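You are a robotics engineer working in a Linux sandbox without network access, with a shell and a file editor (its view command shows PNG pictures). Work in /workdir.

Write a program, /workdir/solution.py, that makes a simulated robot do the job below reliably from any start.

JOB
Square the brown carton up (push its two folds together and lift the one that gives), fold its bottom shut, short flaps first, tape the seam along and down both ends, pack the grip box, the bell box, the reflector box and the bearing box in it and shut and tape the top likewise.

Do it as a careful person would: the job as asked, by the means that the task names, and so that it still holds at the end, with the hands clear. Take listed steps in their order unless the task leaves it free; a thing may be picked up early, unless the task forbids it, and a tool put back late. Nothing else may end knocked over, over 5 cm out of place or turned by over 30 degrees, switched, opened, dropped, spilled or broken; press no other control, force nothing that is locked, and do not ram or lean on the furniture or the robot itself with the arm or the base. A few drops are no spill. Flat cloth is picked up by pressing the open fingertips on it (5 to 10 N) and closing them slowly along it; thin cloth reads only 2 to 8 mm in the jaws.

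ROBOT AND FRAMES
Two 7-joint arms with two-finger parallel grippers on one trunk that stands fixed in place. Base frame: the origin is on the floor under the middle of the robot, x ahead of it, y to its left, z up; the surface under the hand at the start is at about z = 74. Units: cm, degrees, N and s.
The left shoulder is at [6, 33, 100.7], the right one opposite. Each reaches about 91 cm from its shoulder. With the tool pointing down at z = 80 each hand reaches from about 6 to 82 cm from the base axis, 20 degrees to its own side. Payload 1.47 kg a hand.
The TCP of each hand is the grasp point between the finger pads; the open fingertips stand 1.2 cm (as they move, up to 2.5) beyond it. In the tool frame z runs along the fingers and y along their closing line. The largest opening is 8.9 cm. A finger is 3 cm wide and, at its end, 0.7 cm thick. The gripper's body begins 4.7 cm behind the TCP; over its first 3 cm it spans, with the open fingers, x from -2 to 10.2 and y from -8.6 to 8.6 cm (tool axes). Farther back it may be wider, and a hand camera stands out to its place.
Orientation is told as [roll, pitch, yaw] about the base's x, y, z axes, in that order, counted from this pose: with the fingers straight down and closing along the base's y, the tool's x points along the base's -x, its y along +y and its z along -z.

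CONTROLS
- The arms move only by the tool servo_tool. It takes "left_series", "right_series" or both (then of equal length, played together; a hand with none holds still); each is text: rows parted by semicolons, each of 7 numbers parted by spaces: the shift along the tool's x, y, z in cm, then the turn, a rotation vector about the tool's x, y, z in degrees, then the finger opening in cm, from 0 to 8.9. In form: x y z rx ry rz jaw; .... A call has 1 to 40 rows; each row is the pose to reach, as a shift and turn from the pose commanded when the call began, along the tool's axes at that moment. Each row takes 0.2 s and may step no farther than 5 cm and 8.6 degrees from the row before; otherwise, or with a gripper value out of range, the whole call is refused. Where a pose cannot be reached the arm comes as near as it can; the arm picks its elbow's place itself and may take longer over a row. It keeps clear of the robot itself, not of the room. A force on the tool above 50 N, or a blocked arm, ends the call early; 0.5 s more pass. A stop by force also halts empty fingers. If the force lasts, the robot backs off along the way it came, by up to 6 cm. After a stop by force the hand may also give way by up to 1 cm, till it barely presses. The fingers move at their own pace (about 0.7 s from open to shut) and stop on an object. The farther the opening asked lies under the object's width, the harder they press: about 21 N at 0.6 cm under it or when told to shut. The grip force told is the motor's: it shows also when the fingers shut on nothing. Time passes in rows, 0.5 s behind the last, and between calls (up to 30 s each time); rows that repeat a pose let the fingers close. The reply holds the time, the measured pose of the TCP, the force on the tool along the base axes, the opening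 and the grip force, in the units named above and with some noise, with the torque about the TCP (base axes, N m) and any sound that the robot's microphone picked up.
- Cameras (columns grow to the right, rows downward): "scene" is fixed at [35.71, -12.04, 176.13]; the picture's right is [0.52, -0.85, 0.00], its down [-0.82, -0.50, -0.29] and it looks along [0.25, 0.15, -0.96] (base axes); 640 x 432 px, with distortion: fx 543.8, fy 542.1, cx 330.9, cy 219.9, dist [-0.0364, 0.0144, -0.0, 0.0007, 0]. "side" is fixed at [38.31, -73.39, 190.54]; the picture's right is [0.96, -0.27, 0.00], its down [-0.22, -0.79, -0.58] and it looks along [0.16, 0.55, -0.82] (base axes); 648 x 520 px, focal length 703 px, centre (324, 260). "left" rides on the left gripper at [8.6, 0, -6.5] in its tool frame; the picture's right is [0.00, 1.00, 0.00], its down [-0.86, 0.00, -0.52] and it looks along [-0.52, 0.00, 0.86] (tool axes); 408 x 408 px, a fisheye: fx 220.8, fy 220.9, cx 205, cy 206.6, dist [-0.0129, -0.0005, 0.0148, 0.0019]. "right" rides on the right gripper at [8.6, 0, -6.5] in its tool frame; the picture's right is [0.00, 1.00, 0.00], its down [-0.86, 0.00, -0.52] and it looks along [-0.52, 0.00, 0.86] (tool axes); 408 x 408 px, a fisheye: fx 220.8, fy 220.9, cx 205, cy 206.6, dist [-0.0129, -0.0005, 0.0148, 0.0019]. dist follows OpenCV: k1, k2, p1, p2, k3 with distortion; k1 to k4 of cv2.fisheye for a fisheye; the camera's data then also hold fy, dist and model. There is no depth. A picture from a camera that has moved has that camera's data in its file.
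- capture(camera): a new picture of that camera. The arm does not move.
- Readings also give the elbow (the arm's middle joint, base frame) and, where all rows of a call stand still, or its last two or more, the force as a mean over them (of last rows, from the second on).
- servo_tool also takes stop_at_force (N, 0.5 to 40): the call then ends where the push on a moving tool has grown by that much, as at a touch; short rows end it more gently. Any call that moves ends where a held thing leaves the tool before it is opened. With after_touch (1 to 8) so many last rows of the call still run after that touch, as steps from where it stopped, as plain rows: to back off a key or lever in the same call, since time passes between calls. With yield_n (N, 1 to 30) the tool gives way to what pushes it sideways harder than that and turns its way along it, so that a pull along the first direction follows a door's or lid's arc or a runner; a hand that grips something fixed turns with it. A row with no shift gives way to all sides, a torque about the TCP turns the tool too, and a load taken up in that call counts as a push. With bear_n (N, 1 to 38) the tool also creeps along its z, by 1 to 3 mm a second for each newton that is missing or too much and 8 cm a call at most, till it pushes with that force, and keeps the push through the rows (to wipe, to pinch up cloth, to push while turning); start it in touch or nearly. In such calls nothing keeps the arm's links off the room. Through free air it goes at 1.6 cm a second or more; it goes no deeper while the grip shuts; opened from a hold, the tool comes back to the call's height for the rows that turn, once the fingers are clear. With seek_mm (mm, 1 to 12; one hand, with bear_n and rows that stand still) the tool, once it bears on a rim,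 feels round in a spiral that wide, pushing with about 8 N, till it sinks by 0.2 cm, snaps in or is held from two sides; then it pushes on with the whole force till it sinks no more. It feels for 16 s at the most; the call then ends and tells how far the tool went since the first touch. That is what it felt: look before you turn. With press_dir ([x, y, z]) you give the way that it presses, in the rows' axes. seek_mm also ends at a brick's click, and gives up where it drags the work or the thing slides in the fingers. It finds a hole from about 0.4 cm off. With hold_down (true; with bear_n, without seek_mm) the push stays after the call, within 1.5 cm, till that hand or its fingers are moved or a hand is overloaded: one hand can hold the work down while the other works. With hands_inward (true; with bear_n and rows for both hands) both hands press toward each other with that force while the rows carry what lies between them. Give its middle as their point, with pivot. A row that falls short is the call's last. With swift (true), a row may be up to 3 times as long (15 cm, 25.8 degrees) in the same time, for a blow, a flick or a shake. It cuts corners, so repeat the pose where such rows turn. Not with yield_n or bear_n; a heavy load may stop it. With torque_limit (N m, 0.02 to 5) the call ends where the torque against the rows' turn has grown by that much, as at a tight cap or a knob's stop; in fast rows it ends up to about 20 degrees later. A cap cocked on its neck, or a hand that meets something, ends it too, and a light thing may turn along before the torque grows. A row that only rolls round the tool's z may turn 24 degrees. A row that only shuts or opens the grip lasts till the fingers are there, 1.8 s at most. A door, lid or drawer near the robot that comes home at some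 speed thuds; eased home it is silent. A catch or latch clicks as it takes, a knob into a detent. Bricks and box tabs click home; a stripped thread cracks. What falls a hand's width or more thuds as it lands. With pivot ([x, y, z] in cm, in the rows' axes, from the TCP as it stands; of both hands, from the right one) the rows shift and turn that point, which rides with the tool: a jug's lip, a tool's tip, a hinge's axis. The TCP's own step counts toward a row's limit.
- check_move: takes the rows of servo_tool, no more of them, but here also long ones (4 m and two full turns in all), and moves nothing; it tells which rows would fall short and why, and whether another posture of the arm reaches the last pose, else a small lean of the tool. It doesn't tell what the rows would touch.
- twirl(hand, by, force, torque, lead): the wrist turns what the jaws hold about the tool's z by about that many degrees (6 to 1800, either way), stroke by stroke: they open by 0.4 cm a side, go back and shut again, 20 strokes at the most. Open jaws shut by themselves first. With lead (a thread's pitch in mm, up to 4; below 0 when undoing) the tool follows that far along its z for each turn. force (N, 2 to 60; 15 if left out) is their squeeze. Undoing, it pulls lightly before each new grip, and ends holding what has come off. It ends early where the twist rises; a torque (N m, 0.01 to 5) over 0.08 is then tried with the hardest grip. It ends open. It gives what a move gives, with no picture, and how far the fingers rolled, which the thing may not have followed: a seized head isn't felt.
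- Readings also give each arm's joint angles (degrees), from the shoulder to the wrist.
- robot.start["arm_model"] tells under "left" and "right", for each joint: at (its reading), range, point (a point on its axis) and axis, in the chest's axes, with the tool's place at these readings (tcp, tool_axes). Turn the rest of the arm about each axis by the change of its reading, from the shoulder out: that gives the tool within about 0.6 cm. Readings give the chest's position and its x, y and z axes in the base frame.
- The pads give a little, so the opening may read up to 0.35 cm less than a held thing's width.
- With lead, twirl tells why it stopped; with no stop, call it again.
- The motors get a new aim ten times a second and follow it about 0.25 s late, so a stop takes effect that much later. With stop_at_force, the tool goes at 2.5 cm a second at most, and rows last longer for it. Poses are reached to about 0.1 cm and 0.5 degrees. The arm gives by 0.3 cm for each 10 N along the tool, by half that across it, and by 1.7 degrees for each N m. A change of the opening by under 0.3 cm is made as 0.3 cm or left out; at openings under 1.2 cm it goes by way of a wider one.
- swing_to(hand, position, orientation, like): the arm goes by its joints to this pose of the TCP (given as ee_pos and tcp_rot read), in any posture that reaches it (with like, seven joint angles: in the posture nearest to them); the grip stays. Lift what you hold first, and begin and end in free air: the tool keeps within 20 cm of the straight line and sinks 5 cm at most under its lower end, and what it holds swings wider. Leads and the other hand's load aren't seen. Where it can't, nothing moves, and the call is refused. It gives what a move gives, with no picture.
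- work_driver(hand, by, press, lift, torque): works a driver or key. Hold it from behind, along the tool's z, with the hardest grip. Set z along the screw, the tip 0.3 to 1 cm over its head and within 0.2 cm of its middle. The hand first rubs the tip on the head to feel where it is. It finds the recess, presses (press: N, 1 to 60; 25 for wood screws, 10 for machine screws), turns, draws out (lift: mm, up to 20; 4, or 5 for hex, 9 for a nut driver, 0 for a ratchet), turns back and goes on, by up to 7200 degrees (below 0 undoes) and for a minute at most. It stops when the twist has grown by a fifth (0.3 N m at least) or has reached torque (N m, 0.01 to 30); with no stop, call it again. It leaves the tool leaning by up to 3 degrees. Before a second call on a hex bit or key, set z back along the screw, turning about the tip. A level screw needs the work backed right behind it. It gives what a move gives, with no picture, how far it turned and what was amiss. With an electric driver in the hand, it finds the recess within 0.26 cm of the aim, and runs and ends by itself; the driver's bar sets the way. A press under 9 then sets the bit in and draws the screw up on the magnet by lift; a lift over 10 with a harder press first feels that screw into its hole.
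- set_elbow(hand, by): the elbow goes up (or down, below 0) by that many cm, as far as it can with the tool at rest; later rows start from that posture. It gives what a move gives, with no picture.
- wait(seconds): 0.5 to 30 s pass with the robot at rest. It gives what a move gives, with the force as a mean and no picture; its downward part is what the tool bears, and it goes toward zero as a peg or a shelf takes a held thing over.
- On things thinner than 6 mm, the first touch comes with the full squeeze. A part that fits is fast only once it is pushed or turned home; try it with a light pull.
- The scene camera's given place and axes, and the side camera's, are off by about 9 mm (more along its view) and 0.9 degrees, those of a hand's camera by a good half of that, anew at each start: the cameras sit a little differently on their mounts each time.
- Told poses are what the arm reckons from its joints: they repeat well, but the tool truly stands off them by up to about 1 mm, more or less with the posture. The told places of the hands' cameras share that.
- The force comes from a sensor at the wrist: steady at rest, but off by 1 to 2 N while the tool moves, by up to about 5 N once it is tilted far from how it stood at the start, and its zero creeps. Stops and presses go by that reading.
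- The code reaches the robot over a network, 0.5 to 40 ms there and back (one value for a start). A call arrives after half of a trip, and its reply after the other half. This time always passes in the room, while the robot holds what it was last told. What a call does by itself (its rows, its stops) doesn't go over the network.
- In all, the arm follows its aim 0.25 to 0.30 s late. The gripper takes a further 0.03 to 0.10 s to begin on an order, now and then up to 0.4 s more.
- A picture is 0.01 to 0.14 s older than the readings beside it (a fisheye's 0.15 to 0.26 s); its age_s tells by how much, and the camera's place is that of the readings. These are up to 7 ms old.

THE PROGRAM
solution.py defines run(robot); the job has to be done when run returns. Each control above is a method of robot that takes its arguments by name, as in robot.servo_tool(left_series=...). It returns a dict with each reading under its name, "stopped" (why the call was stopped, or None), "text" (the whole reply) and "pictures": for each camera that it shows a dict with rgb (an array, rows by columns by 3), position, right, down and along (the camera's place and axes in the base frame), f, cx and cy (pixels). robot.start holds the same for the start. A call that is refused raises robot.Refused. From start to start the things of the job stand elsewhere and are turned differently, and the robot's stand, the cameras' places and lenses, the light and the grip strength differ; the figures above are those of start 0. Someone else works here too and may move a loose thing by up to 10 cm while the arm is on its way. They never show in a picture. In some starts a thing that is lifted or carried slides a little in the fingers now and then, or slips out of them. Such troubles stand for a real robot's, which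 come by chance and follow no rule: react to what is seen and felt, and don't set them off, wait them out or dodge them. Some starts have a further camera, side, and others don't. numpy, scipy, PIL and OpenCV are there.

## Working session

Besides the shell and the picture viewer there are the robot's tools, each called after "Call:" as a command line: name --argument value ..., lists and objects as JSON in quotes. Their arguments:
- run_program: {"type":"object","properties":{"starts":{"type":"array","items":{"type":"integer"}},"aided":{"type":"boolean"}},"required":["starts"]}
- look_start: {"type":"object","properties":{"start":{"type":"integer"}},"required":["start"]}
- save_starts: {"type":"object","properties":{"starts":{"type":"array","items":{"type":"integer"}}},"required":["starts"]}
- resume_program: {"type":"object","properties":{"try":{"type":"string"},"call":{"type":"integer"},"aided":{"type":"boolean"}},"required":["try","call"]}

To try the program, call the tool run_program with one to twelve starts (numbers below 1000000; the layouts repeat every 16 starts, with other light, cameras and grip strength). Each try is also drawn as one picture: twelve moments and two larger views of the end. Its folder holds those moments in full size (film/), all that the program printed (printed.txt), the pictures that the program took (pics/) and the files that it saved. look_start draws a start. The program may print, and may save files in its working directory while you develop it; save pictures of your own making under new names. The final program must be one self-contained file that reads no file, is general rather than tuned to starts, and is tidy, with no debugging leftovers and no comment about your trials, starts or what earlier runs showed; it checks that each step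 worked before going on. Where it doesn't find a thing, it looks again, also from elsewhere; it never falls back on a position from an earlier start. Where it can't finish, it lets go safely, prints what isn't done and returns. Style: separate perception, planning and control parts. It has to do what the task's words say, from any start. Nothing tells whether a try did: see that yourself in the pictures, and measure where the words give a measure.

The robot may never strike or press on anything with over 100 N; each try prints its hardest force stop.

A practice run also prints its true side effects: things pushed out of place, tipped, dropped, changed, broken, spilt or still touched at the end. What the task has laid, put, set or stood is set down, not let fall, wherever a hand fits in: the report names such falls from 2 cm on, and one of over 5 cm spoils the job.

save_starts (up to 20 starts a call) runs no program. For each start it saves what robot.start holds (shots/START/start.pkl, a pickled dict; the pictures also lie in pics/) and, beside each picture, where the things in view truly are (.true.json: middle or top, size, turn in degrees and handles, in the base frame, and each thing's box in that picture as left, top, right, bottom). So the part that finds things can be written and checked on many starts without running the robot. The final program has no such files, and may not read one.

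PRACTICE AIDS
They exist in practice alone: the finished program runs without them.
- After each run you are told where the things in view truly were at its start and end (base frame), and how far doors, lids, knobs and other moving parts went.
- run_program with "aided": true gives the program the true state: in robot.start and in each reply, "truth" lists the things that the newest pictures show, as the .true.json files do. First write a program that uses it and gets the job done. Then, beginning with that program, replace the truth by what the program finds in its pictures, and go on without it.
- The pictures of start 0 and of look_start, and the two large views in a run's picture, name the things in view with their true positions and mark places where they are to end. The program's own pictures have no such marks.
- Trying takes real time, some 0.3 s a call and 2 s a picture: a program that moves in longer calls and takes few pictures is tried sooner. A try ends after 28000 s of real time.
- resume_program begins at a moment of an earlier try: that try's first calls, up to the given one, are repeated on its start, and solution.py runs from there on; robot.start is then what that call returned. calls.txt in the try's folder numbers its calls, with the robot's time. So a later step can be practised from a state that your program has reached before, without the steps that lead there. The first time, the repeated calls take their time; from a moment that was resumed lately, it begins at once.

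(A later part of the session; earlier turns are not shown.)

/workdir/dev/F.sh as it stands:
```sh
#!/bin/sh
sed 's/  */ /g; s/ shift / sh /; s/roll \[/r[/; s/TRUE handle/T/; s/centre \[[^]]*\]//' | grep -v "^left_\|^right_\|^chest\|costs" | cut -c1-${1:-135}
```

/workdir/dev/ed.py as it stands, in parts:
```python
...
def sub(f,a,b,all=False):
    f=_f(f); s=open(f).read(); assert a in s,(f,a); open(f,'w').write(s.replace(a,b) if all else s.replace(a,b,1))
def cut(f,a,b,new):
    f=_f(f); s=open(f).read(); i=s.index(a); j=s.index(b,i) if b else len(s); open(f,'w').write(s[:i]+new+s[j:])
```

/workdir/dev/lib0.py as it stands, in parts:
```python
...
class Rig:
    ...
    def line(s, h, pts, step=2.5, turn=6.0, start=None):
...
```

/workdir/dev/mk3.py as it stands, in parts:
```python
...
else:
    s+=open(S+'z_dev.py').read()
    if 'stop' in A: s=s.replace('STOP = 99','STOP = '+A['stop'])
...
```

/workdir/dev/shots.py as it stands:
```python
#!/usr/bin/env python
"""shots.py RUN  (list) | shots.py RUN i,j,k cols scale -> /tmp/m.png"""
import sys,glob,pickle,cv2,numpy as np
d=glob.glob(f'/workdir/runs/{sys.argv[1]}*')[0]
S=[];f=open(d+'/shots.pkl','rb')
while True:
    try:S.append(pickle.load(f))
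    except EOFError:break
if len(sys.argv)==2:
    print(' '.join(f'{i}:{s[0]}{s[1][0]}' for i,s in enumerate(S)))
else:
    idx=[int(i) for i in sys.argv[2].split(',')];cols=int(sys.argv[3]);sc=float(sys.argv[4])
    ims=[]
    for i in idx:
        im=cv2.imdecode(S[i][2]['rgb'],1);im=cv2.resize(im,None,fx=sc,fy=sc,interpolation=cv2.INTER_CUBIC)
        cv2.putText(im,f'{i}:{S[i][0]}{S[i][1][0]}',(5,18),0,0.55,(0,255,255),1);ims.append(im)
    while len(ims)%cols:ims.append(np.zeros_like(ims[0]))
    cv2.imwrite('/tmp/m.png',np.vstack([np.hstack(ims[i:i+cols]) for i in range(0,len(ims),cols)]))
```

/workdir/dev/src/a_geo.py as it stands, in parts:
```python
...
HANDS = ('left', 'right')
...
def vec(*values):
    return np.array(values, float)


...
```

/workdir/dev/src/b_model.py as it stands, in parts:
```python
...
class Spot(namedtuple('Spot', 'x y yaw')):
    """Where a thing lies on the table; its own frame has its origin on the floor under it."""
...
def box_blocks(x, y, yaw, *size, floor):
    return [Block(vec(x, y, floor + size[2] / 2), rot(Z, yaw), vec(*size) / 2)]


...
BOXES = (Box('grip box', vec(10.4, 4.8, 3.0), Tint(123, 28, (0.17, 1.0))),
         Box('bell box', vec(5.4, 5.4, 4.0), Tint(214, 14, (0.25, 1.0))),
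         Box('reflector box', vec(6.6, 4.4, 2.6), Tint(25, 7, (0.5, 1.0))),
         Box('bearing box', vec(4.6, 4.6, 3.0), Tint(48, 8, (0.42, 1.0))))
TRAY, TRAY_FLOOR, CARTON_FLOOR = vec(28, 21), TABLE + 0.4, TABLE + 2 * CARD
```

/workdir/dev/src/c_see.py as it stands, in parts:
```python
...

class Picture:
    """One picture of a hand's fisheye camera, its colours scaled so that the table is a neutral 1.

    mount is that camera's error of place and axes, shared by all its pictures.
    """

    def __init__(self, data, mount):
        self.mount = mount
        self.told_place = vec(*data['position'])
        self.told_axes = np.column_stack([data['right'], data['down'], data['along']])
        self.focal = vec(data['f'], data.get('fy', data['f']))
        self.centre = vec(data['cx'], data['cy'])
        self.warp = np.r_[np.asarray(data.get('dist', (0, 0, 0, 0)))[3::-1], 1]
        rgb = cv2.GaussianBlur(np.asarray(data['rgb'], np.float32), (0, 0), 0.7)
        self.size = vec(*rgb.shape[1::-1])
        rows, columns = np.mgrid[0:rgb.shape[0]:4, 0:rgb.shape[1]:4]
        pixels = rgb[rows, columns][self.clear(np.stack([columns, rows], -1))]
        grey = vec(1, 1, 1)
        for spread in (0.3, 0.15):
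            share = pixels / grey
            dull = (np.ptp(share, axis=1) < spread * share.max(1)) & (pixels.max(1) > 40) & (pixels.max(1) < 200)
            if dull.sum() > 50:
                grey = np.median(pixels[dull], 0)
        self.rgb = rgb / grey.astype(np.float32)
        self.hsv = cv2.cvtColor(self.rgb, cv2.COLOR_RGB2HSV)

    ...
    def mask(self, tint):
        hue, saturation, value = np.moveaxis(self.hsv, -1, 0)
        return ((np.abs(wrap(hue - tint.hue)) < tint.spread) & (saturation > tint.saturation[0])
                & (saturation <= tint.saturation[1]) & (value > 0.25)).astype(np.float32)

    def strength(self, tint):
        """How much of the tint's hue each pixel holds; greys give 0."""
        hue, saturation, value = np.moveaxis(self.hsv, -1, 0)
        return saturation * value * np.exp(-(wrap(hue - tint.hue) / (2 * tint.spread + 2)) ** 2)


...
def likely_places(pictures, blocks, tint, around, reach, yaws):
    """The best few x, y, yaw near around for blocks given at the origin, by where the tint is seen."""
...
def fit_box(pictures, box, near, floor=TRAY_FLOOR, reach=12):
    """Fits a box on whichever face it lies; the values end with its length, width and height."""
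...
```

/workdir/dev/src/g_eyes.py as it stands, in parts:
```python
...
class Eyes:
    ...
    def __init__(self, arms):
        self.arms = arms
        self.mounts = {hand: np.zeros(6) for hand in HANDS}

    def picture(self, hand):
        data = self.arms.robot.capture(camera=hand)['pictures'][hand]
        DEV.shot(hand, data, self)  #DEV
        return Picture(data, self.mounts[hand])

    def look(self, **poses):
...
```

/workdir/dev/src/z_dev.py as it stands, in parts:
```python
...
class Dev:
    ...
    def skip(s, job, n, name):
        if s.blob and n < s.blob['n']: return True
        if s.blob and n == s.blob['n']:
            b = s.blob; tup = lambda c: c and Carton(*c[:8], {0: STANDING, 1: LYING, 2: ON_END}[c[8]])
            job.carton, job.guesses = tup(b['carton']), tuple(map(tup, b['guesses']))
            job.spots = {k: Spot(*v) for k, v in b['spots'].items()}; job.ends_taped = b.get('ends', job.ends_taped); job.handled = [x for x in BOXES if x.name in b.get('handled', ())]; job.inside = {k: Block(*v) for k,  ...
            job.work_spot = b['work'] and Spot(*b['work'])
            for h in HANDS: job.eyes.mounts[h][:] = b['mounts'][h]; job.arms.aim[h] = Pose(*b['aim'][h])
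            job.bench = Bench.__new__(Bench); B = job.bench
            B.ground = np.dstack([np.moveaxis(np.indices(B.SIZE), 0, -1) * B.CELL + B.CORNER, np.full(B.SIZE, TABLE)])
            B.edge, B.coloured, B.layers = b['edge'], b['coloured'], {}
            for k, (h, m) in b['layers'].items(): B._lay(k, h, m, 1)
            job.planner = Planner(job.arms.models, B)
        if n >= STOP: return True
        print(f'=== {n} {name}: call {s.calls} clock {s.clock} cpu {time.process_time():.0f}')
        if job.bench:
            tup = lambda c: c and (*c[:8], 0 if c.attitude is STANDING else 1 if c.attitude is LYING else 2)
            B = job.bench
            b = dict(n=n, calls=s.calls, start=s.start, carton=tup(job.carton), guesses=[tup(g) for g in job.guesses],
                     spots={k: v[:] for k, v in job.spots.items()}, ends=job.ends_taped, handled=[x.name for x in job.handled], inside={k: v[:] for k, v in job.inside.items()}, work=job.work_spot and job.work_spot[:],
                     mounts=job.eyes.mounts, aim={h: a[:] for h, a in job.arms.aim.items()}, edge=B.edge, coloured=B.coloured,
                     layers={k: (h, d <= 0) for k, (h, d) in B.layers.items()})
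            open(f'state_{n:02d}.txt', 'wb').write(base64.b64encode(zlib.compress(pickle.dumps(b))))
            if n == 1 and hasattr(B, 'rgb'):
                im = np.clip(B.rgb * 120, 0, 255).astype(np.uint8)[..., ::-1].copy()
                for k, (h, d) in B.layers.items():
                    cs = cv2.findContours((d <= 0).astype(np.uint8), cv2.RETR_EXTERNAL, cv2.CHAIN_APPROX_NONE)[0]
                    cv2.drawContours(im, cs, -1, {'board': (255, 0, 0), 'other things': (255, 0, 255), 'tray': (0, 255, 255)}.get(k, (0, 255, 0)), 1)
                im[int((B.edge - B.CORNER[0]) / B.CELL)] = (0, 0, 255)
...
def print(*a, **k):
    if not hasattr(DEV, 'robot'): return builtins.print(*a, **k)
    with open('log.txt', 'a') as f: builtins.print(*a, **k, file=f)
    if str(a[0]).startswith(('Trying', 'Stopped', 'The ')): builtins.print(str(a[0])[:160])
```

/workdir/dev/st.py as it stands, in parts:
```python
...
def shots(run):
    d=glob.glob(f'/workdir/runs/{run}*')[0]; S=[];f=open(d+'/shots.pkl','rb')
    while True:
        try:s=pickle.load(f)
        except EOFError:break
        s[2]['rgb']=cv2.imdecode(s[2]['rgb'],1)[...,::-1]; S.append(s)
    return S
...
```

```bash
cd /workdir; cat dev/src/b_model.py; python dev/shots.py 050_start49 | tr ' ' '\n' | awk -F: '{n=$2+0; if (n>330 && n<372) printf "%s ", $0}'; echo;  python dev/shots.py 050_start57 | tr ' ' '\n' | awk -F: '{n=$2+0; if (n>330 && n<392) printf "%s ", $0}'
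```

```text
# ======================================================================================
# Geometry: the things, as sets of blocks
# ======================================================================================

TABLE = 74.0
CARD = 0.35
LONG, SHORT = 20.0, 14.0
LONG_HINGE, SHORT_HINGE = 4.85, 4.45
FLAP = 7.0
FOLD = (LONG + SHORT) / 2

Block = namedtuple('Block', 'centre axes half')
Tint = namedtuple('Tint', 'hue spread saturation')


class Spot(namedtuple('Spot', 'x y yaw')):
    """Where a thing lies on the table; its own frame has its origin on the floor under it."""

    @property
    def centre(self):
        return vec(self.x, self.y, 0)

    def point(self, local):
        return self.centre + local @ rot(Z, self.yaw).T

    def pose(self, local):
        return Pose(self.point(local.p), rot(Z, self.yaw) @ local.R, local.jaw)

    def facing(self, yaw, period=180):
        """The same spot of a symmetric thing, with the yaw that is nearest to the given one."""
        return self._replace(yaw=yaw + wrap(self.yaw - yaw, period))

    def toward(self, other, share):
        return Spot(*(np.add(self, share * np.subtract(other, self))))

    def apart(self, other):
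        """How far points 10 cm from the middle of a thing move from this spot to the other."""
        return np.linalg.norm(self.centre - other.centre) + 10 * abs(math.radians(self.yaw - other.yaw))


HERE = Spot(0, 0, 0)


def block(centre, x, y, half):
    return Block(centre, np.column_stack([x, y, np.cross(x, y)]), vec(*half))


def carton_blocks(corner, upper=(0, 0, 0, 0), lower=(0, 0, 0, 0)):
    """The carton as a tube along z with its long walls along x, one corner opened to the given angle.

    upper and lower are the angles of the flaps at its two ends, going round from the short wall at +x.
    """
    slant = vec(-cos(corner), sin(corner), 0) * SHORT
    corners = [k * LONG / 2 * X + m * slant / 2 for k, m in ((1, -1), (1, 1), (-1, 1), (-1, -1))]
    blocks = []
    for i, start in enumerate(corners):
        wall = corners[(i + 1) % 4] - start
        along, length = unit(wall), np.linalg.norm(wall)
        out = np.cross(along, Z)
        middle = start + wall / 2 + out * CARD / 2
        hinge = LONG_HINGE if i % 2 else SHORT_HINGE
        blocks.append(block(middle, along, Z, (length / 2, hinge, CARD / 2)))
        for up, angle in ((Z, upper[i]), (-Z, lower[i])):
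            way = up * cos(angle) - out * sin(angle)
            blocks.append(block(middle + up * hinge + way * FLAP / 2, along, way,
                                (length / 2 - 0.25, FLAP / 2, CARD / 2)))
    return blocks


def placed(blocks, R, shift):
    return [Block(R @ b.centre + shift, R @ b.axes, b.half) for b in blocks]


def rest_height(blocks, R):
    """How high the blocks' origin is when they rest on the table, turned by R."""
    return TABLE - min(R[2] @ b.centre - np.abs(R[2] @ b.axes) @ b.half for b in blocks)


def rectangle(length, width, count=9):
    """Points on the table round a rectangle about the origin."""
    ks = np.linspace(-0.5, 0.5, count)
    return np.array([(length * i, width * j, TABLE) for i in ks for j in ks if 0.5 in (abs(i), abs(j))])


class Carton(namedtuple('Carton', 'x y yaw corner right_flap left_flap short_flaps lower_flaps attitude')):
    """The carton as it rests on the table: its spot, the angles of its corner and flaps, and which way up it is.

    The two long flaps and the short flaps named are those at its upper end.
    """

    @property
    def spot(self):
        return Spot(*self[:3])

    @property
    def middle(self):
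        return wall_middle(self.lower_flaps > 0)

    @property
    def is_flared(self):
        return self.lower_flaps > 0 and self.short_flaps == 0 and max(self.left_flap, self.right_flap) < -45

    def at(self, spot):
        return self._replace(**spot._asdict())

    def facing(self, yaw):
        """The same carton, with its frame turned end for end if that brings it nearer to this yaw."""
        turned_round = self._replace(right_flap=self.left_flap, left_flap=self.right_flap)
        return (self if abs(wrap(self.yaw - yaw)) < 90 else turned_round).at(self.spot.facing(yaw))

    def with_flaps(self, short, long):
        return self._replace(short_flaps=short, right_flap=long, left_flap=long)

    def blocks(self):
        upper = self.short_flaps, self.right_flap, self.short_flaps, self.left_flap
        blocks, R = carton_blocks(self.corner, upper, (self.lower_flaps,) * 4), rot(Z, self.yaw) @ self.attitude
        return placed(blocks, R, vec(self.x, self.y, rest_height(blocks, R)))

    def shape(self, *values):
        """Its blocks with other values in its first fields."""
        return Carton(*values, *self[len(values):]).blocks()


LYING, STANDING, ON_END = rot(X, 90), np.eye(3), rot(-Y, 90)
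FLAT_CARTON = Carton(0, 0, 90, 2, 0, 0, 0, 0, LYING)


def wall_middle(closed_below):
    """The height of the walls' middle for a carton that stands on its shut bottom or on its open flaps."""
    return TABLE + LONG_HINGE + (CARD / 2 + 0.1 if closed_below else FLAP + 0.05)


def top_of(middle):
    """The height of the shut flaps over walls with this middle."""
    return middle + LONG_HINGE + 0.25


def box_blocks(x, y, yaw, *size, floor):
    return [Block(vec(x, y, floor + size[2] / 2), rot(Z, yaw), vec(*size) / 2)]


def gap_beside(thing, points):
    """How near the points come to an upright block, seen from above."""
    return (np.abs((points - thing.centre) @ thing.axes) - thing.half)[:, :2].max(1).min()


def gun_blocks(x, y, yaw):
    """The red parts of the tape gun as it lies on its side: the handle, about x, y, and the hub of the roll."""
    handle = [block(vec(0.6, 0, 2.9), X, Y, (6.5, 1.1, 1.2))]
    hub = [block(HUB - 0.2 * Z, heading(a), heading(a + 90), (HUB_RADIUS, HUB_RADIUS / 5, 0.2))
           for a in np.arange(8) * 22.5]
    return placed(handle + hub, rot(Z, yaw), vec(x, y, TABLE))


HUB, HUB_RADIUS, ROLL_RADIUS = vec(13.0, 2.6, 5.2), 3.7, 5.35
ROLLER, ROLLER_RADIUS = vec(23.1, -3.3, 2.9), 1.2
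HANDLE_END, HANDLE_WIDTH, GUN_HEIGHT = vec(7.1, 0, 4.1), 2.2, 5.8
GUN_DISCS = [(x, 0, 1.4) for x in range(-5, 8, 2)] + [(*HUB[:2], ROLL_RADIUS), (7.5, 3, 1.8), (20, -1.2, 2),
                                                      (*ROLLER[:2], 1.5)]
GUN_OUTLINE = np.array([vec(x, y, TABLE) + r * heading(a) for x, y, r in GUN_DISCS for a in range(0, 360, 45)])

CARTON_TINT = Tint(31, 5, (0.27, 0.6))
GUN_TINT, GLARING_GUN_TINT = Tint(3, 11, (0.35, 1.0)), Tint(3, 11, (0.12, 1.0))


class Box(namedtuple('Box', 'name size tint')):
    def attitudes(self):
        """Its length, width and height as it stands, and then as it lies on its other faces."""
        return list(dict.fromkeys((*np.delete(self.size, up), self.size[up]) for up in (2, 1, 0)))


BOXES = (Box('grip box', vec(10.4, 4.8, 3.0), Tint(123, 28, (0.17, 1.0))),
         Box('bell box', vec(5.4, 5.4, 4.0), Tint(214, 14, (0.25, 1.0))),
         Box('reflector box', vec(6.6, 4.4, 2.6), Tint(25, 7, (0.5, 1.0))),
         Box('bearing box', vec(4.6, 4.6, 3.0), Tint(48, 8, (0.42, 1.0))))
TRAY, TRAY_FLOOR, CARTON_FLOOR = vec(28, 21), TABLE + 0.4, TABLE + 2 * CARD
85:332l 86:338l 87:348l 88:349r 89:353l 90:357l 91:361l 92:365l 93:369l 
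85:334l 86:340l 87:350l 88:351r 89:355l 90:359l 91:368l 92:369r 93:373l 94:377l 95:381l 96:385l 97:389l 
```

```bash
cd /workdir; python dev/shots.py 050_start49 85,89,92,93 4 1; cp /tmp/m.png /tmp/a.png; python dev/shots.py 050_start57 85,89,93,96 4 1; python -c "
import cv2,numpy as np
cv2.imwrite('/tmp/m.png',np.vstack([cv2.imread('/tmp/a.png'),cv2.imread('/tmp/m.png')]))"
```

```text
(no output)
```

View /tmp/m.png

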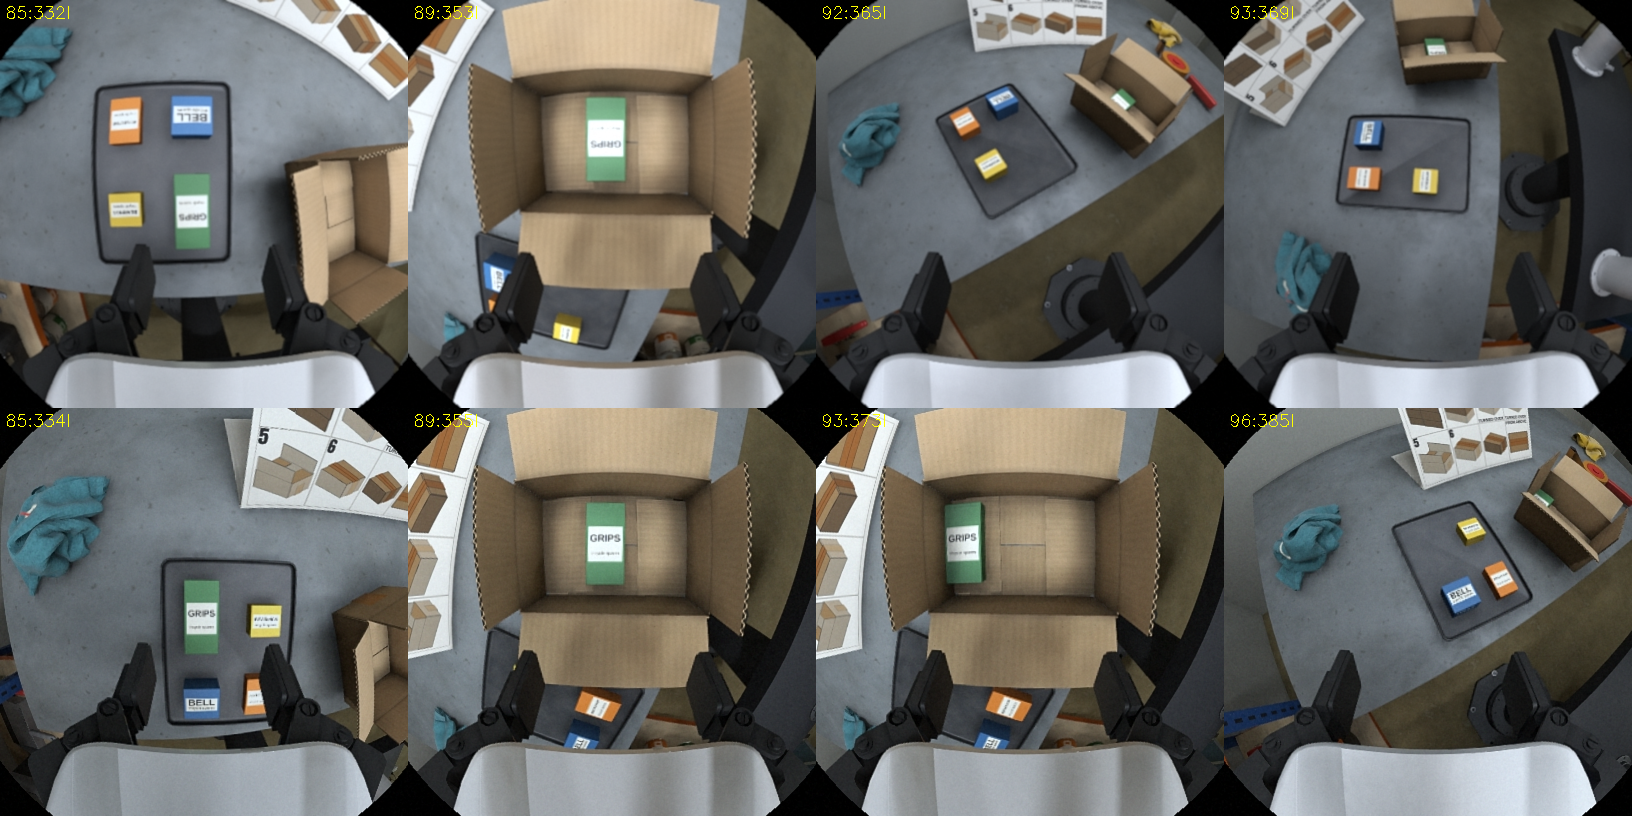

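```bash
cd /workdir; cat > /tmp/t1.py <<'E'
exec(open('/workdir/dev/st.py').read())
ims=[]
for run,i,spot in (('050_start49',89,Spot(54.5,-18.3,193.6)),('050_start57',93,Spot(54.1,-17.6,196)),('050_start57',89,Spot(54.1,-17.6,196))):
    s=shots(run)[i]; P=Picture(s[2],s[3]); box=BOXES[0]
    print('grey', (np.asarray(s[2]['rgb'],float)[100,200]/P.rgb[100,200]))
    for (r,c) in ((105,198),(170,198),(110,150),(160,150),(150,163),(140,250)): print(r,c,P.hsv[r,c])
    near=spot._replace(yaw=spot.yaw+90)
    shape=lambda *v: box_blocks(*v,floor=CARTON_FLOOR)
    yaws=near.yaw+np.arange(-90,91,6)
    print(likely_places([P],shape(0,0,0,*box.size),box.tint,near,9,yaws))
    print(fit_box([P],box,near,CARTON_FLOOR,9))
    ims.append(np.hstack([np.clip(P.rgb*120,0,255).astype(np.uint8)[...,::-1],np.dstack([P.mask(box.tint)*255]*3).astype(np.uint8),np.dstack([np.clip(P.strength(box.tint)*600,0,255)]*3).astype(np.uint8)])[:300])
cv2.imwrite('/tmp/m.png',np.vstack(ims))
E
python /tmp/t1.py
```

```text
grey [138.83 132.16 114.77]
105 198 [162.62   0.35   1.31]
170 198 [161.09   0.35   1.27]
110 150 [24.01  0.14  0.99]
160 150 [23.03  0.13  1.11]
150 163 [29.41  0.13  1.31]
140 250 [26.87  0.12  1.47]
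[]
Fit(values=array([ 55.72, -18.14, 283.86,  10.4 ,   4.8 ,   3.  ]), share=0.3582089552238806, count=24)
grey [160.56 151.24 129.86]
105 198 [27.14  0.12  0.92]
170 198 [21.29  0.11  0.84]
110 150 [165.25   0.37   0.87]
160 150 [164.23   0.37   0.86]
150 163 [184.29   0.25   1.23]
140 250 [26.04  0.11  1.08]
[]
Fit(values=array([ 54.1, -17.6, 286. ,  10.4,   4.8,   3. ]), share=0.0, count=0)
grey [141.28 137.1  126.54]
105 198 [152.23   0.36   1.12]
170 198 [151.26   0.36   0.98]
110 150 [34.18  0.19  0.86]
160 150 [32.43  0.21  0.82]
150 163 [35.37  0.2   1.05]
140 250 [36.5   0.19  1.22]
[(np.float64(55.1), np.float64(-18.1), np.int64(280))]
Fit(values=array([ 54.88, -17.44, 286.15,  10.4 ,   4.8 ,   3.  ]), share=0.9850746268656716, count=66)
```

View /tmp/m.png

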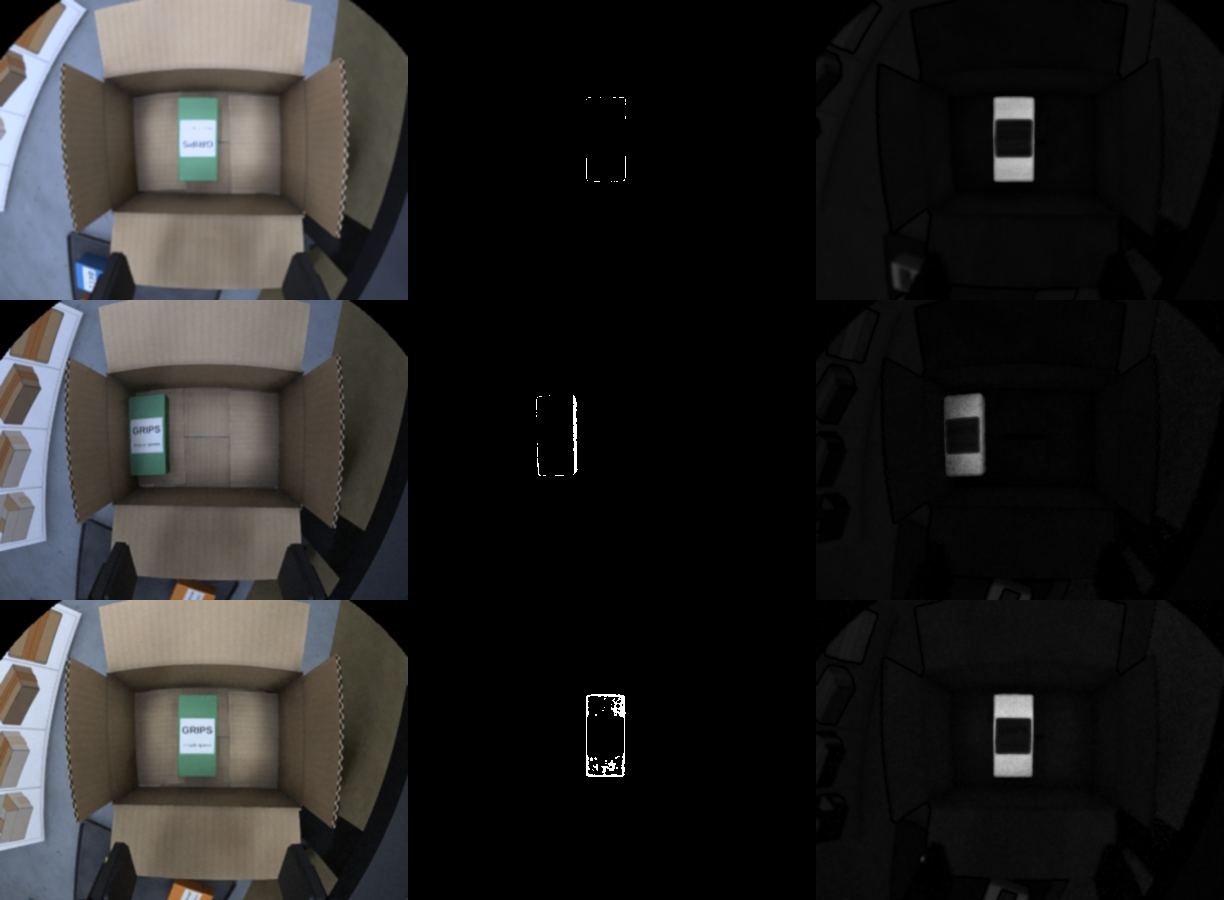

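```bash
cd /workdir; cat > /tmp/t2.py <<'E'
exec(open('/workdir/dev/st.py').read())
import matplotlib; matplotlib.use('Agg'); import matplotlib.pyplot as plt
fig,ax=plt.subplots(4,2,figsize=(16,12))
for k,run in enumerate(('050_start49','050_start57','050_start52','050_start60')):
    S=shots(run)
    for j,hand in enumerate(HANDS):
        G=[];W=[]
        for s in S:
            if s[1]!=hand: continue
            P=Picture(s[2],s[3]); raw=cv2.GaussianBlur(np.asarray(s[2]['rgb'],np.float32),(0,0),0.7)
            g=np.median((raw/np.maximum(P.rgb,1e-6))[100:200,100:300].reshape(-1,3),0)
            w=np.median(raw[385:400,150:260].reshape(-1,3),0)
            G.append(g);W.append(w)
        G=np.array(G);W=np.array(W)
        a=ax[k,j]; a.plot(G[:,0]/G[:,1],'r.-');a.plot(G[:,2]/G[:,1],'b.-');a.plot(W[:,0]/W[:,1],'m--');a.plot(W[:,2]/W[:,1],'c--');a.plot(G[:,1]/120,'k:');a.set_title(run+hand);a.set_ylim(0.7,1.3)
plt.tight_layout();plt.savefig('/tmp/m.png',dpi=80)
E
python /tmp/t2.py
```

```text
Traceback (most recent call last):
  File "/tmp/t2.py", line 2, in <module>
    import matplotlib; matplotlib.use('Agg'); import matplotlib.pyplot as plt
    ^^^^^^^^^^^^^^^^^
ModuleNotFoundError: No module named 'matplotlib'
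```

View /tmp/m.png

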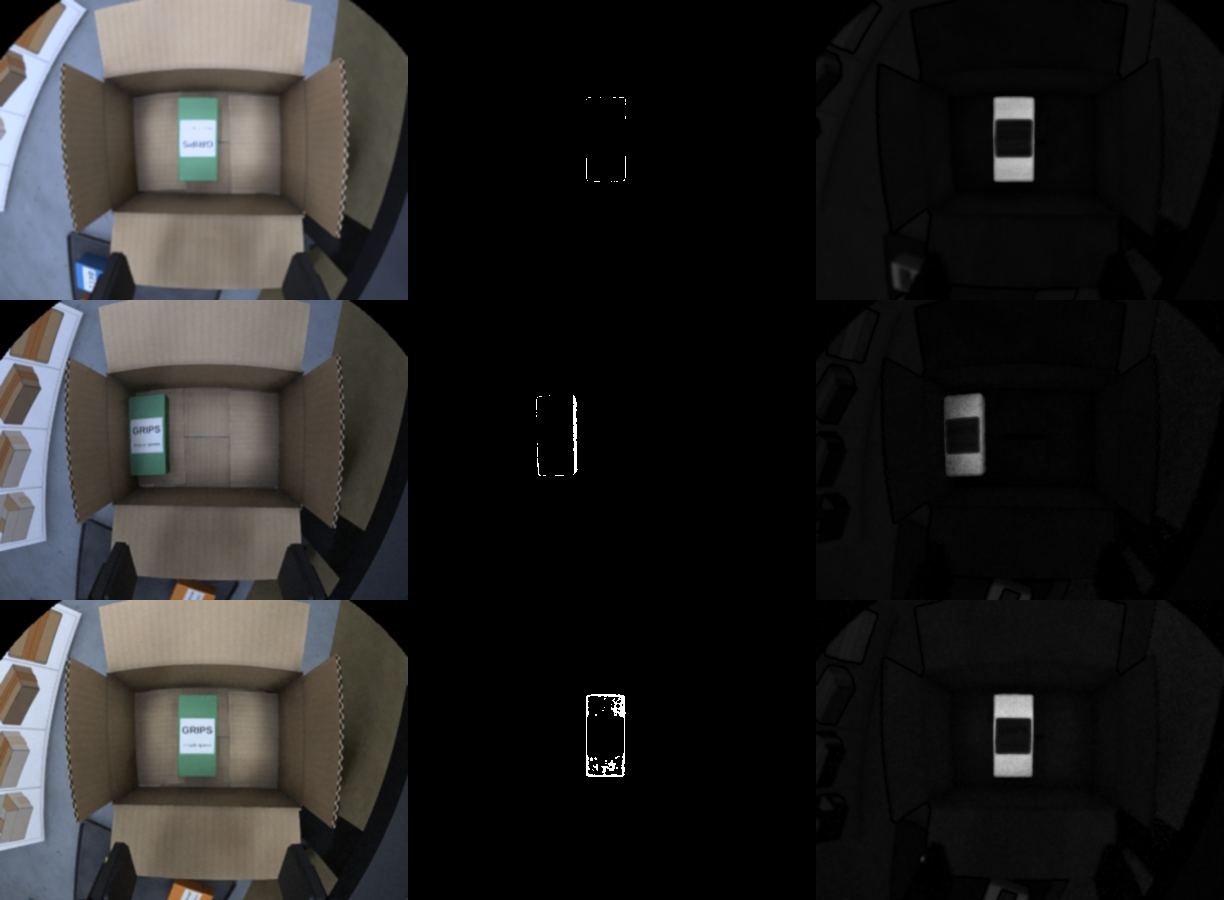

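```bash
cd /workdir; cat > /tmp/t2.py <<'E'
exec(open('/workdir/dev/st.py').read())
rows=[]
for k,run in enumerate(('050_start49','050_start57','050_start52','050_start60')):
    S=shots(run); row=[]
    for j,hand in enumerate(HANDS):
        G=[];W=[]
        for s in S:
            if s[1]!=hand: continue
            P=Picture(s[2],s[3]); raw=cv2.GaussianBlur(np.asarray(s[2]['rgb'],np.float32),(0,0),0.7)
            g=np.median((raw/np.maximum(P.rgb,1e-6))[100:200,100:300].reshape(-1,3),0)
            w=np.median(raw[385:400,150:260].reshape(-1,3),0)
            G.append(g);W.append(w)
        G=np.array(G);W=np.array(W)
        im=np.full((220,700,3),255,np.uint8)
        for v in (0.8,0.9,1,1.1,1.2): cv2.line(im,(0,int(110-(v-1)*400)),(700,int(110-(v-1)*400)),(200,200,200))
        for y,c in ((G[:,0]/G[:,1],(0,0,255)),(G[:,2]/G[:,1],(255,0,0)),(W[:,0]/W[:,1],(255,0,255)),(W[:,2]/W[:,1],(200,200,0))):
            cv2.polylines(im,[np.int32(np.c_[np.linspace(5,695,len(y)),110-(y-1)*400])],False,c,1)
        cv2.putText(im,run+hand+f' g {G[:,1].min():.0f}-{G[:,1].max():.0f} w {W[:,1].min():.0f}-{W[:,1].max():.0f}',(5,15),0,0.5,(0,0,0));row.append(im)
    rows.append(np.hstack(row))
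cv2.imwrite('/tmp/m.png',np.vstack(rows))
E
python /tmp/t2.py
```

```text
(no output)
```

View /tmp/m.png

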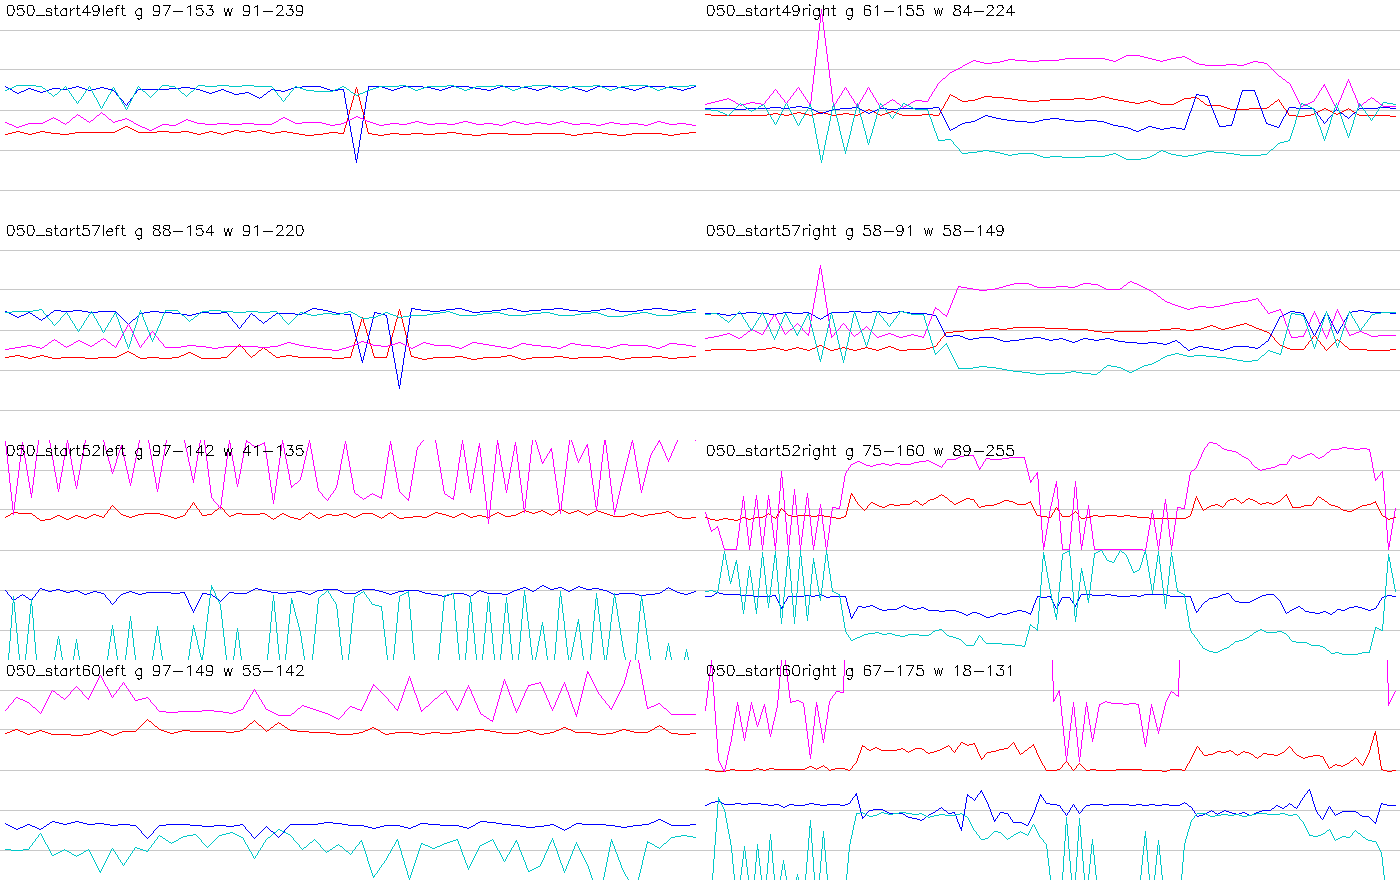

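```bash
cd /workdir; sh dev/F.sh 200 < runs/050_start52/log.txt | sed -n '/=== 9/,/=== 13/p' | grep -v "^ carton\|^ \[" | head -90; echo; grep -h "gave" runs/050_start*/log.txt | sh dev/F.sh 200
```

```text
=== 9 pack the grip box: call 360 clock 784.6 cpu 57
 find grip box [76.3 18.3 7.1 10.4 4.8 3. ] 0.95 72 TRUE [76.4, 18.4, 75.9] -83.0 tilt 0
 confirm [-0. -0. -0.2] 1.0 64
 width 4.73
 width 4.73
 width 4.73
 confirm [-0.1 0. 0.1] 0.72 43
 stop: stopped in row 7 (left hand): the force on the tool changed by as much as was asked; the commanded pose now lies on the row's line, as far along as the tool got
 set [ 0.05 -0.02 -0.26]
 width 4.73
 TRUE [61.7, -14.6, 74.8] -180.0 bbf=90 btf=-59 bw=92 fbf=90 ftf=-58 lbf=90 ltf=0 lw=88 rbf=90 rtf=0 rw=88
 inside grip box [-1.1 0.4 -0. ] [10.4 4.8 3. ] 0.95 90 TRUE [-1. 0.4 1.3] tilt 5
 confirm [0.2 0. 0.7] 0.71 47
 TRUE [61.8, -14.5, 74.8] -180.0 bbf=90 btf=-59 bw=92 fbf=90 ftf=-58 lbf=90 ltf=0 lw=88 rbf=90 rtf=0 rw=88
 inside grip box [-7.7 0.5 0.1] [10.4 4.8 3. ] 0.68 50 TRUE [-7.2 0.5 1.4] tilt 0
=== 10 pack the bell box: call 407 clock 875.0 cpu 63
 find bell box [63.5 16.7 7.2 5.4 5.4 4. ] 0.87 53 TRUE [63.4, 16.9, 76.4] -83.0 tilt 0
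 confirm [-0.2 0.3 0. ] 1.0 61
 stop: stopped in row 4 (left hand): the force on the tool changed by as much as was asked; the commanded pose now lies on the row's line, as far along as the tool got
Trying to pack the bell box: a hand met something on its way in.
 in <lambda>:1881 > pack:2210 > bring:2222 > feel_in:1554 call 417
 TRUE [61.8, -14.5, 74.8] -180.0 bbf=90 btf=-59 bw=92 fbf=90 ftf=-58 lbf=90 ltf=0 lw=88 rbf=90 rtf=0 rw=88
 inside grip box [-7.7 0.6 0.1] [10.4 4.8 3. ] 0.69 51 TRUE [-7.2 0.5 1.4] tilt 0
 find bell box [69.8 17.5 6.6 5.4 5.4 4. ] 1.0 61 TRUE [69.9, 17.6, 76.4] -84.0 tilt 0
 confirm [-0.2 0.3 0.5] 0.95 59
 width 5.41
 width 5.41
 width 5.41
 confirm [-0.1 -0. 0.1] 0.66 61
 stop: stopped in row 7 (left hand): the force on the tool changed by as much as was asked; the commanded pose now lies on the row's line, as far along as the tool got
 set [-0.01 0.05 -0.34]
 width 5.41
 TRUE [61.8, -14.5, 74.8] -180.0 bbf=90 btf=-59 bw=92 fbf=90 ftf=-58 lbf=90 ltf=0 lw=88 rbf=90 rtf=0 rw=88
 inside grip box [-7.9 0.5 -1.5] [10.4 4.8 3. ] 0.64 47 TRUE [-7.2 0.5 1.4] tilt 0
 inside bell box [ 0.4 -3.2 -89.4] [5.4 5.4 4. ] 0.98 45 TRUE [ 0.6 -3.2 1.5] tilt 0
=== 11 pack the reflector box: call 459 clock 971.0 cpu 69
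 find reflector box [64.5 7.5 7.5 6.6 4.4 2.6] 0.75 46 TRUE [64.5, 7.7, 75.7] -83.0 tilt 0
 confirm [-0. -0. -0.6] 0.74 35
 width 4.32
 width 4.32
 width 4.32
 confirm [-0.3 0.1 0.5] 0.62 40
 stop: stopped in row 8 (left hand): the force on the tool changed by as much as was asked; the commanded pose now lies on the row's line, as far along as the tool got
 set [0.03 0.01 0.08]
 width 4.32
 TRUE [61.8, -14.5, 74.8] -180.0 bbf=90 btf=-59 bw=92 fbf=90 ftf=-58 lbf=90 ltf=0 lw=88 rbf=90 rtf=0 rw=88
 inside grip box [-7.3 0.9 -0.6] [10.4 3. 4.8] 0.64 47 TRUE [-7.2 0.5 1.4] tilt 0
 inside bell box [ 0.4 -3.2 -89.9] [5.4 5.4 4. ] 1.0 46 TRUE [ 0.6 -3.2 1.5] tilt 0
 inside reflector box [2. 3.5 0.6] [6.6 4.4 2.6] 0.83 48 TRUE [2.3 3.5 1.1] tilt 7
 confirm [-0. 0. 0.5] 0.66 42
 TRUE [61.8, -14.5, 74.8] -180.0 bbf=90 btf=-59 bw=92 fbf=90 ftf=-58 lbf=90 ltf=0 lw=88 rbf=90 rtf=0 rw=88
 inside grip box [-7.3 0.9 -0.1] [10.4 3. 4.8] 0.64 47 TRUE [-7.2 0.5 1.4] tilt 0
 inside bell box [ 0.4 -3.1 -89.7] [5.4 5.4 4. ] 1.0 46 TRUE [ 0.6 -3.2 1.5] tilt 0
 inside reflector box [7.6 3.8 0.4] [6.6 4.4 2.6] 0.81 47 TRUE [7.7 3.7 1.2] tilt 0
=== 12 pack the bearing box: call 506 clock 1060.5 cpu 78
 find bearing box [ 76.2 9. -84.5 4.6 3. 4.6] 0.64 34 TRUE [76.9, 9.1, 75.9] -83.0 tilt 0
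 confirm [0.6 0.2 1.4] 0.89 34
 width 4.63
Trying to pack the bearing box: it is not between the fingers.
 in <lambda>:1881 > pack:2210 > bring:2225 > check_grip:2247 call 518
 TRUE [61.8, -14.5, 74.8] -180.0 bbf=90 btf=-59 bw=92 fbf=90 ftf=-58 lbf=90 ltf=0 lw=88 rbf=90 rtf=0 rw=88
 inside grip box [-7.3 0.9 0.1] [10.4 3. 4.8] 0.64 47 TRUE [-7.2 0.5 1.4] tilt 0
 inside bell box [ 0.4 -3.1 -89.3] [5.4 5.4 4. ] 1.0 46 TRUE [ 0.6 -3.2 1.5] tilt 0
 inside reflector box [7.6 3.8 0.6] [6.6 4.4 2.6] 0.79 46 TRUE [7.7 3.7 1.2] tilt 0
 find bearing box [ 76.2 9.1 -84.1 4.6 3. 4.6] 0.6 31 TRUE [76.9, 9.2, 75.9] -83.0 tilt 0
 find bearing box [ 76.9 9.1 -85. 4.6 4.6 3. ] 0.52 55 TRUE [76.9, 9.2, 75.9] -83.0 tilt 0
 find bearing box [ 76.8 9. -82.4 4.6 4.6 3. ] 0.6 62 TRUE [76.9, 9.2, 75.9] -83.0 tilt 0
 find bearing box [ 76.9 8.9 -82.5 4.6 4.6 3. ] 0.45 48 TRUE [76.9, 9.2, 75.9] -83.0 tilt 0
Trying to pack the bearing box: the bearing box is not found.
 in <lambda>:1881 > pack:2210 > bring:2214 > find_box:1973 > locate:1960 > find:1695 call 547
 find bearing box [ 76.1 9. -84.1 4.6 3. 4.6] 0.52 27 TRUE [76.9, 9.2, 75.9] -83.0 tilt 0
 find bearing box [ 76.8 9.1 -84.5 4.6 4.6 3. ] 0.55 58 TRUE [76.9, 9.2, 75.9] -83.0 tilt 0
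 find bearing box [ 76.9 9. -82.4 4.6 4.6 3. ] 0.57 59 TRUE [76.9, 9.2, 75.9] -83.0 tilt 0
 find bearing box [ 76.9 8.9 -83. 4.6 4.6 3. ] 0.42 45 TRUE [76.9, 9.2, 75.9] -83.0 tilt 0
Trying to pack the bearing box: the bearing box is not found.
 in <lambda>:1881 > pack:2210 > bring:2214 > find_box:1973 > locate:1960 > find:1695 call 564
 find bearing box [ 76.2 9. -84. 4.6 3. 4.6] 0.56 29 TRUE [76.9, 9.2, 75.9] -83.0 tilt 0
 find bearing box [ 76.9 9. -84.8 4.6 4.6 3. ] 0.55 58 TRUE [76.9, 9.2, 75.9] -83.0 tilt 0
 find bearing box [ 76.8 9. -82.5 4.6 4.6 3. ] 0.61 63 TRUE [76.9, 9.2, 75.9] -83.0 tilt 0
 confirm [-0.1 0.3 -0.9] 1.0 39
 width 4.76
 width 4.76
 width 4.76
 confirm [-0. 0.1 0.4] 0.69 45
 stop: stopped in row 7 (left hand): the force on the tool changed by as much as was asked; the commanded pose now lies on the row's line, as far along as the tool got
 set [ 0. -0.02 -0.49]
 width 4.76
 TRUE [61.8, -14.5, 74.8] -180.0 bbf=90 btf=-59 bw=92 fbf=90 ftf=-58 lbf=90 ltf=0 lw=88 rbf=90 rtf=0 rw=88
 inside grip box [-7.3 0.9 -0.2] [10.4 3. 4.8] 0.64 47 TRUE [-7.2 0.5 1.4] tilt 0
 inside bell box [ 0.4 -3.1 -89.3] [5.4 5.4 4. ] 0.96 44 TRUE [ 0.6 -3.2 1.5] tilt 0

 gave -0.1 32 [ 0.7 4.4 -2.4] [-0.5 -5.4 1.4]
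 gave -0.1 32 [-0.1 10.3 -3. ] [ 0.1 -10.4 2.3]
 gave -0.15 34 [ 0.1 4.5 -2. ] [ 0.1 -4.5 1.2]
 gave -0.1 32 [ 0.4 11.5 -0.8] [ 0.2 -10. 2. ]
 gave -0.15 34 [-0.5 4.5 -1.2] [-0.1 -4.1 0.8]
 gave -0.1 32 [-1.3 12.3 1.5] [ 1.1 -9.7 2.2]
 gave -0.15 34 [0.1 5.9 0.6] [ 0.1 -4.4 0.8]
 gave -0.1 32 [ 0.2 4.1 -2. ] [-0.5 -4.7 0.8]
 gave -0.1 32 [-1.8 14. 2.5] [ 1.2 -10.2 2.4]
 gave -0.15 34 [-0.6 5.3 -0.7] [ 0.3 -4.2 0.7]
 gave -0.1 32 [-1.4 12.6 0.6] [ 1.6 -10.5 2.2]
 gave -0.15 34 [-0.3 4.6 -1.3] [ 0.5 -4. 0.8]
 gave -0.1 32 [ 1.8 10.5 -1.6] [ -2. -10.3 2.6]
 gave -0.15 34 [ 0.7 4.1 -1.7] [-1.1 -4.1 1.1]
 gave -0.1 32 [ 0.2 6.4 -1.9] [ 0.1 -6.8 1.2]
 gave -0.1 32 [ 0.1 4.8 -1.6] [ 0. -4.8 1.1]
 gave -0.1 32 [ 1.8 4.3 -1.4] [-1.2 -4.6 0.6]
 gave -0.1 32 [ 0.3 5.8 -1.7] [ 0.1 -6.4 1. ]
```

```bash
cd /workdir; cp -r dev/src dev/src_ctx11; cat > /tmp/e.py <<'E'
exec(open('/workdir/dev/ed.py').read())
sub('c_see.py','''class Picture:
    """One picture of a hand's fisheye camera, its colours scaled so that the table is a neutral 1.

    mount is that camera's error of place and axes, shared by all its pictures.
    """

    def __init__(self, data, mount):
''','''def grey_of(pixels, cast):
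    """The usual colour of those pixels that are grey, given roughly the colour that greys have."""
    for spread in (0.3, 0.15):
        share = pixels / cast
        dull = (np.ptp(share, axis=1) < spread * share.max(1)) & (pixels.max(1) > 40) & (pixels.max(1) < 200)
        if dull.sum() > 50:
            cast = np.median(pixels[dull], 0)
    return cast


class Picture:
    """One picture of a hand's fisheye camera, its colours scaled so that the table is a neutral 1.

    mount is that camera's error of place and axes, shared by all its pictures; cast is the table's colour in them,
    if that is known yet.
    """

    def __init__(self, data, mount, cast=None):
''')
cut('c_see.py','        grey = vec(1, 1, 1)\n','        self.hsv =','''        self.cast = grey_of(pixels, vec(1, 1, 1)) if cast is None else cast
        self.rgb = rgb / np.float32(self.cast * grey_of(pixels, self.cast)[1] / self.cast[1])
''')
sub('g_eyes.py','''        self.mounts = {hand: np.zeros(6) for hand in HANDS}
''','''        self.mounts, self.casts = {hand: np.zeros(6) for hand in HANDS}, {}
''')
sub('g_eyes.py','''        return Picture(data, self.mounts[hand])
''','''        picture = Picture(data, self.mounts[hand], self.casts.get(hand))
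        self.casts[hand] = picture.cast
        return picture
''')
sub('z_dev.py',"mounts=job.eyes.mounts,","mounts=job.eyes.mounts, casts=job.eyes.casts,")
sub('z_dev.py',"            job.work_spot = b['work']","            job.eyes.casts = b.get('casts', {})\n            job.work_spot = b['work']")
E
python /tmp/e.py; cat dev/ed.py; sed -n 18,45p dev/src/c_see.py; python dev/mk3.py
```

```text
import os; os.chdir('/workdir/dev/src')
def _f(f): return f if f.endswith('.py') else f+'.py'
def sub(f,a,b,all=False):
    f=_f(f); s=open(f).read(); assert a in s,(f,a); open(f,'w').write(s.replace(a,b) if all else s.replace(a,b,1))
def cut(f,a,b,new):
    f=_f(f); s=open(f).read(); i=s.index(a); j=s.index(b,i) if b else len(s); open(f,'w').write(s[:i]+new+s[j:])
    """One picture of a hand's fisheye camera, its colours scaled so that the table is a neutral 1.

    mount is that camera's error of place and axes, shared by all its pictures; cast is the table's colour in them,
    if that is known yet.
    """

    def __init__(self, data, mount, cast=None):
        self.mount = mount
        self.told_place = vec(*data['position'])
        self.told_axes = np.column_stack([data['right'], data['down'], data['along']])
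        self.focal = vec(data['f'], data.get('fy', data['f']))
        self.centre = vec(data['cx'], data['cy'])
        self.warp = np.r_[np.asarray(data.get('dist', (0, 0, 0, 0)))[3::-1], 1]
        rgb = cv2.GaussianBlur(np.asarray(data['rgb'], np.float32), (0, 0), 0.7)
        self.size = vec(*rgb.shape[1::-1])
        rows, columns = np.mgrid[0:rgb.shape[0]:4, 0:rgb.shape[1]:4]
        pixels = rgb[rows, columns][self.clear(np.stack([columns, rows], -1))]
        self.cast = grey_of(pixels, vec(1, 1, 1)) if cast is None else cast
        self.rgb = rgb / np.float32(self.cast * grey_of(pixels, self.cast)[1] / self.cast[1])
        self.hsv = cv2.cvtColor(self.rgb, cv2.COLOR_RGB2HSV)

    def frame(self):
        return self.told_place + self.told_axes @ self.mount[:3], turned(self.told_axes, self.mount[3:])

    def project(self, points):
        place, axes = self.frame()
        local = (points - place) @ axes
        side = np.linalg.norm(local[..., :2], axis=-1, keepdims=True) + 1e-9
ok 2388 lines
```

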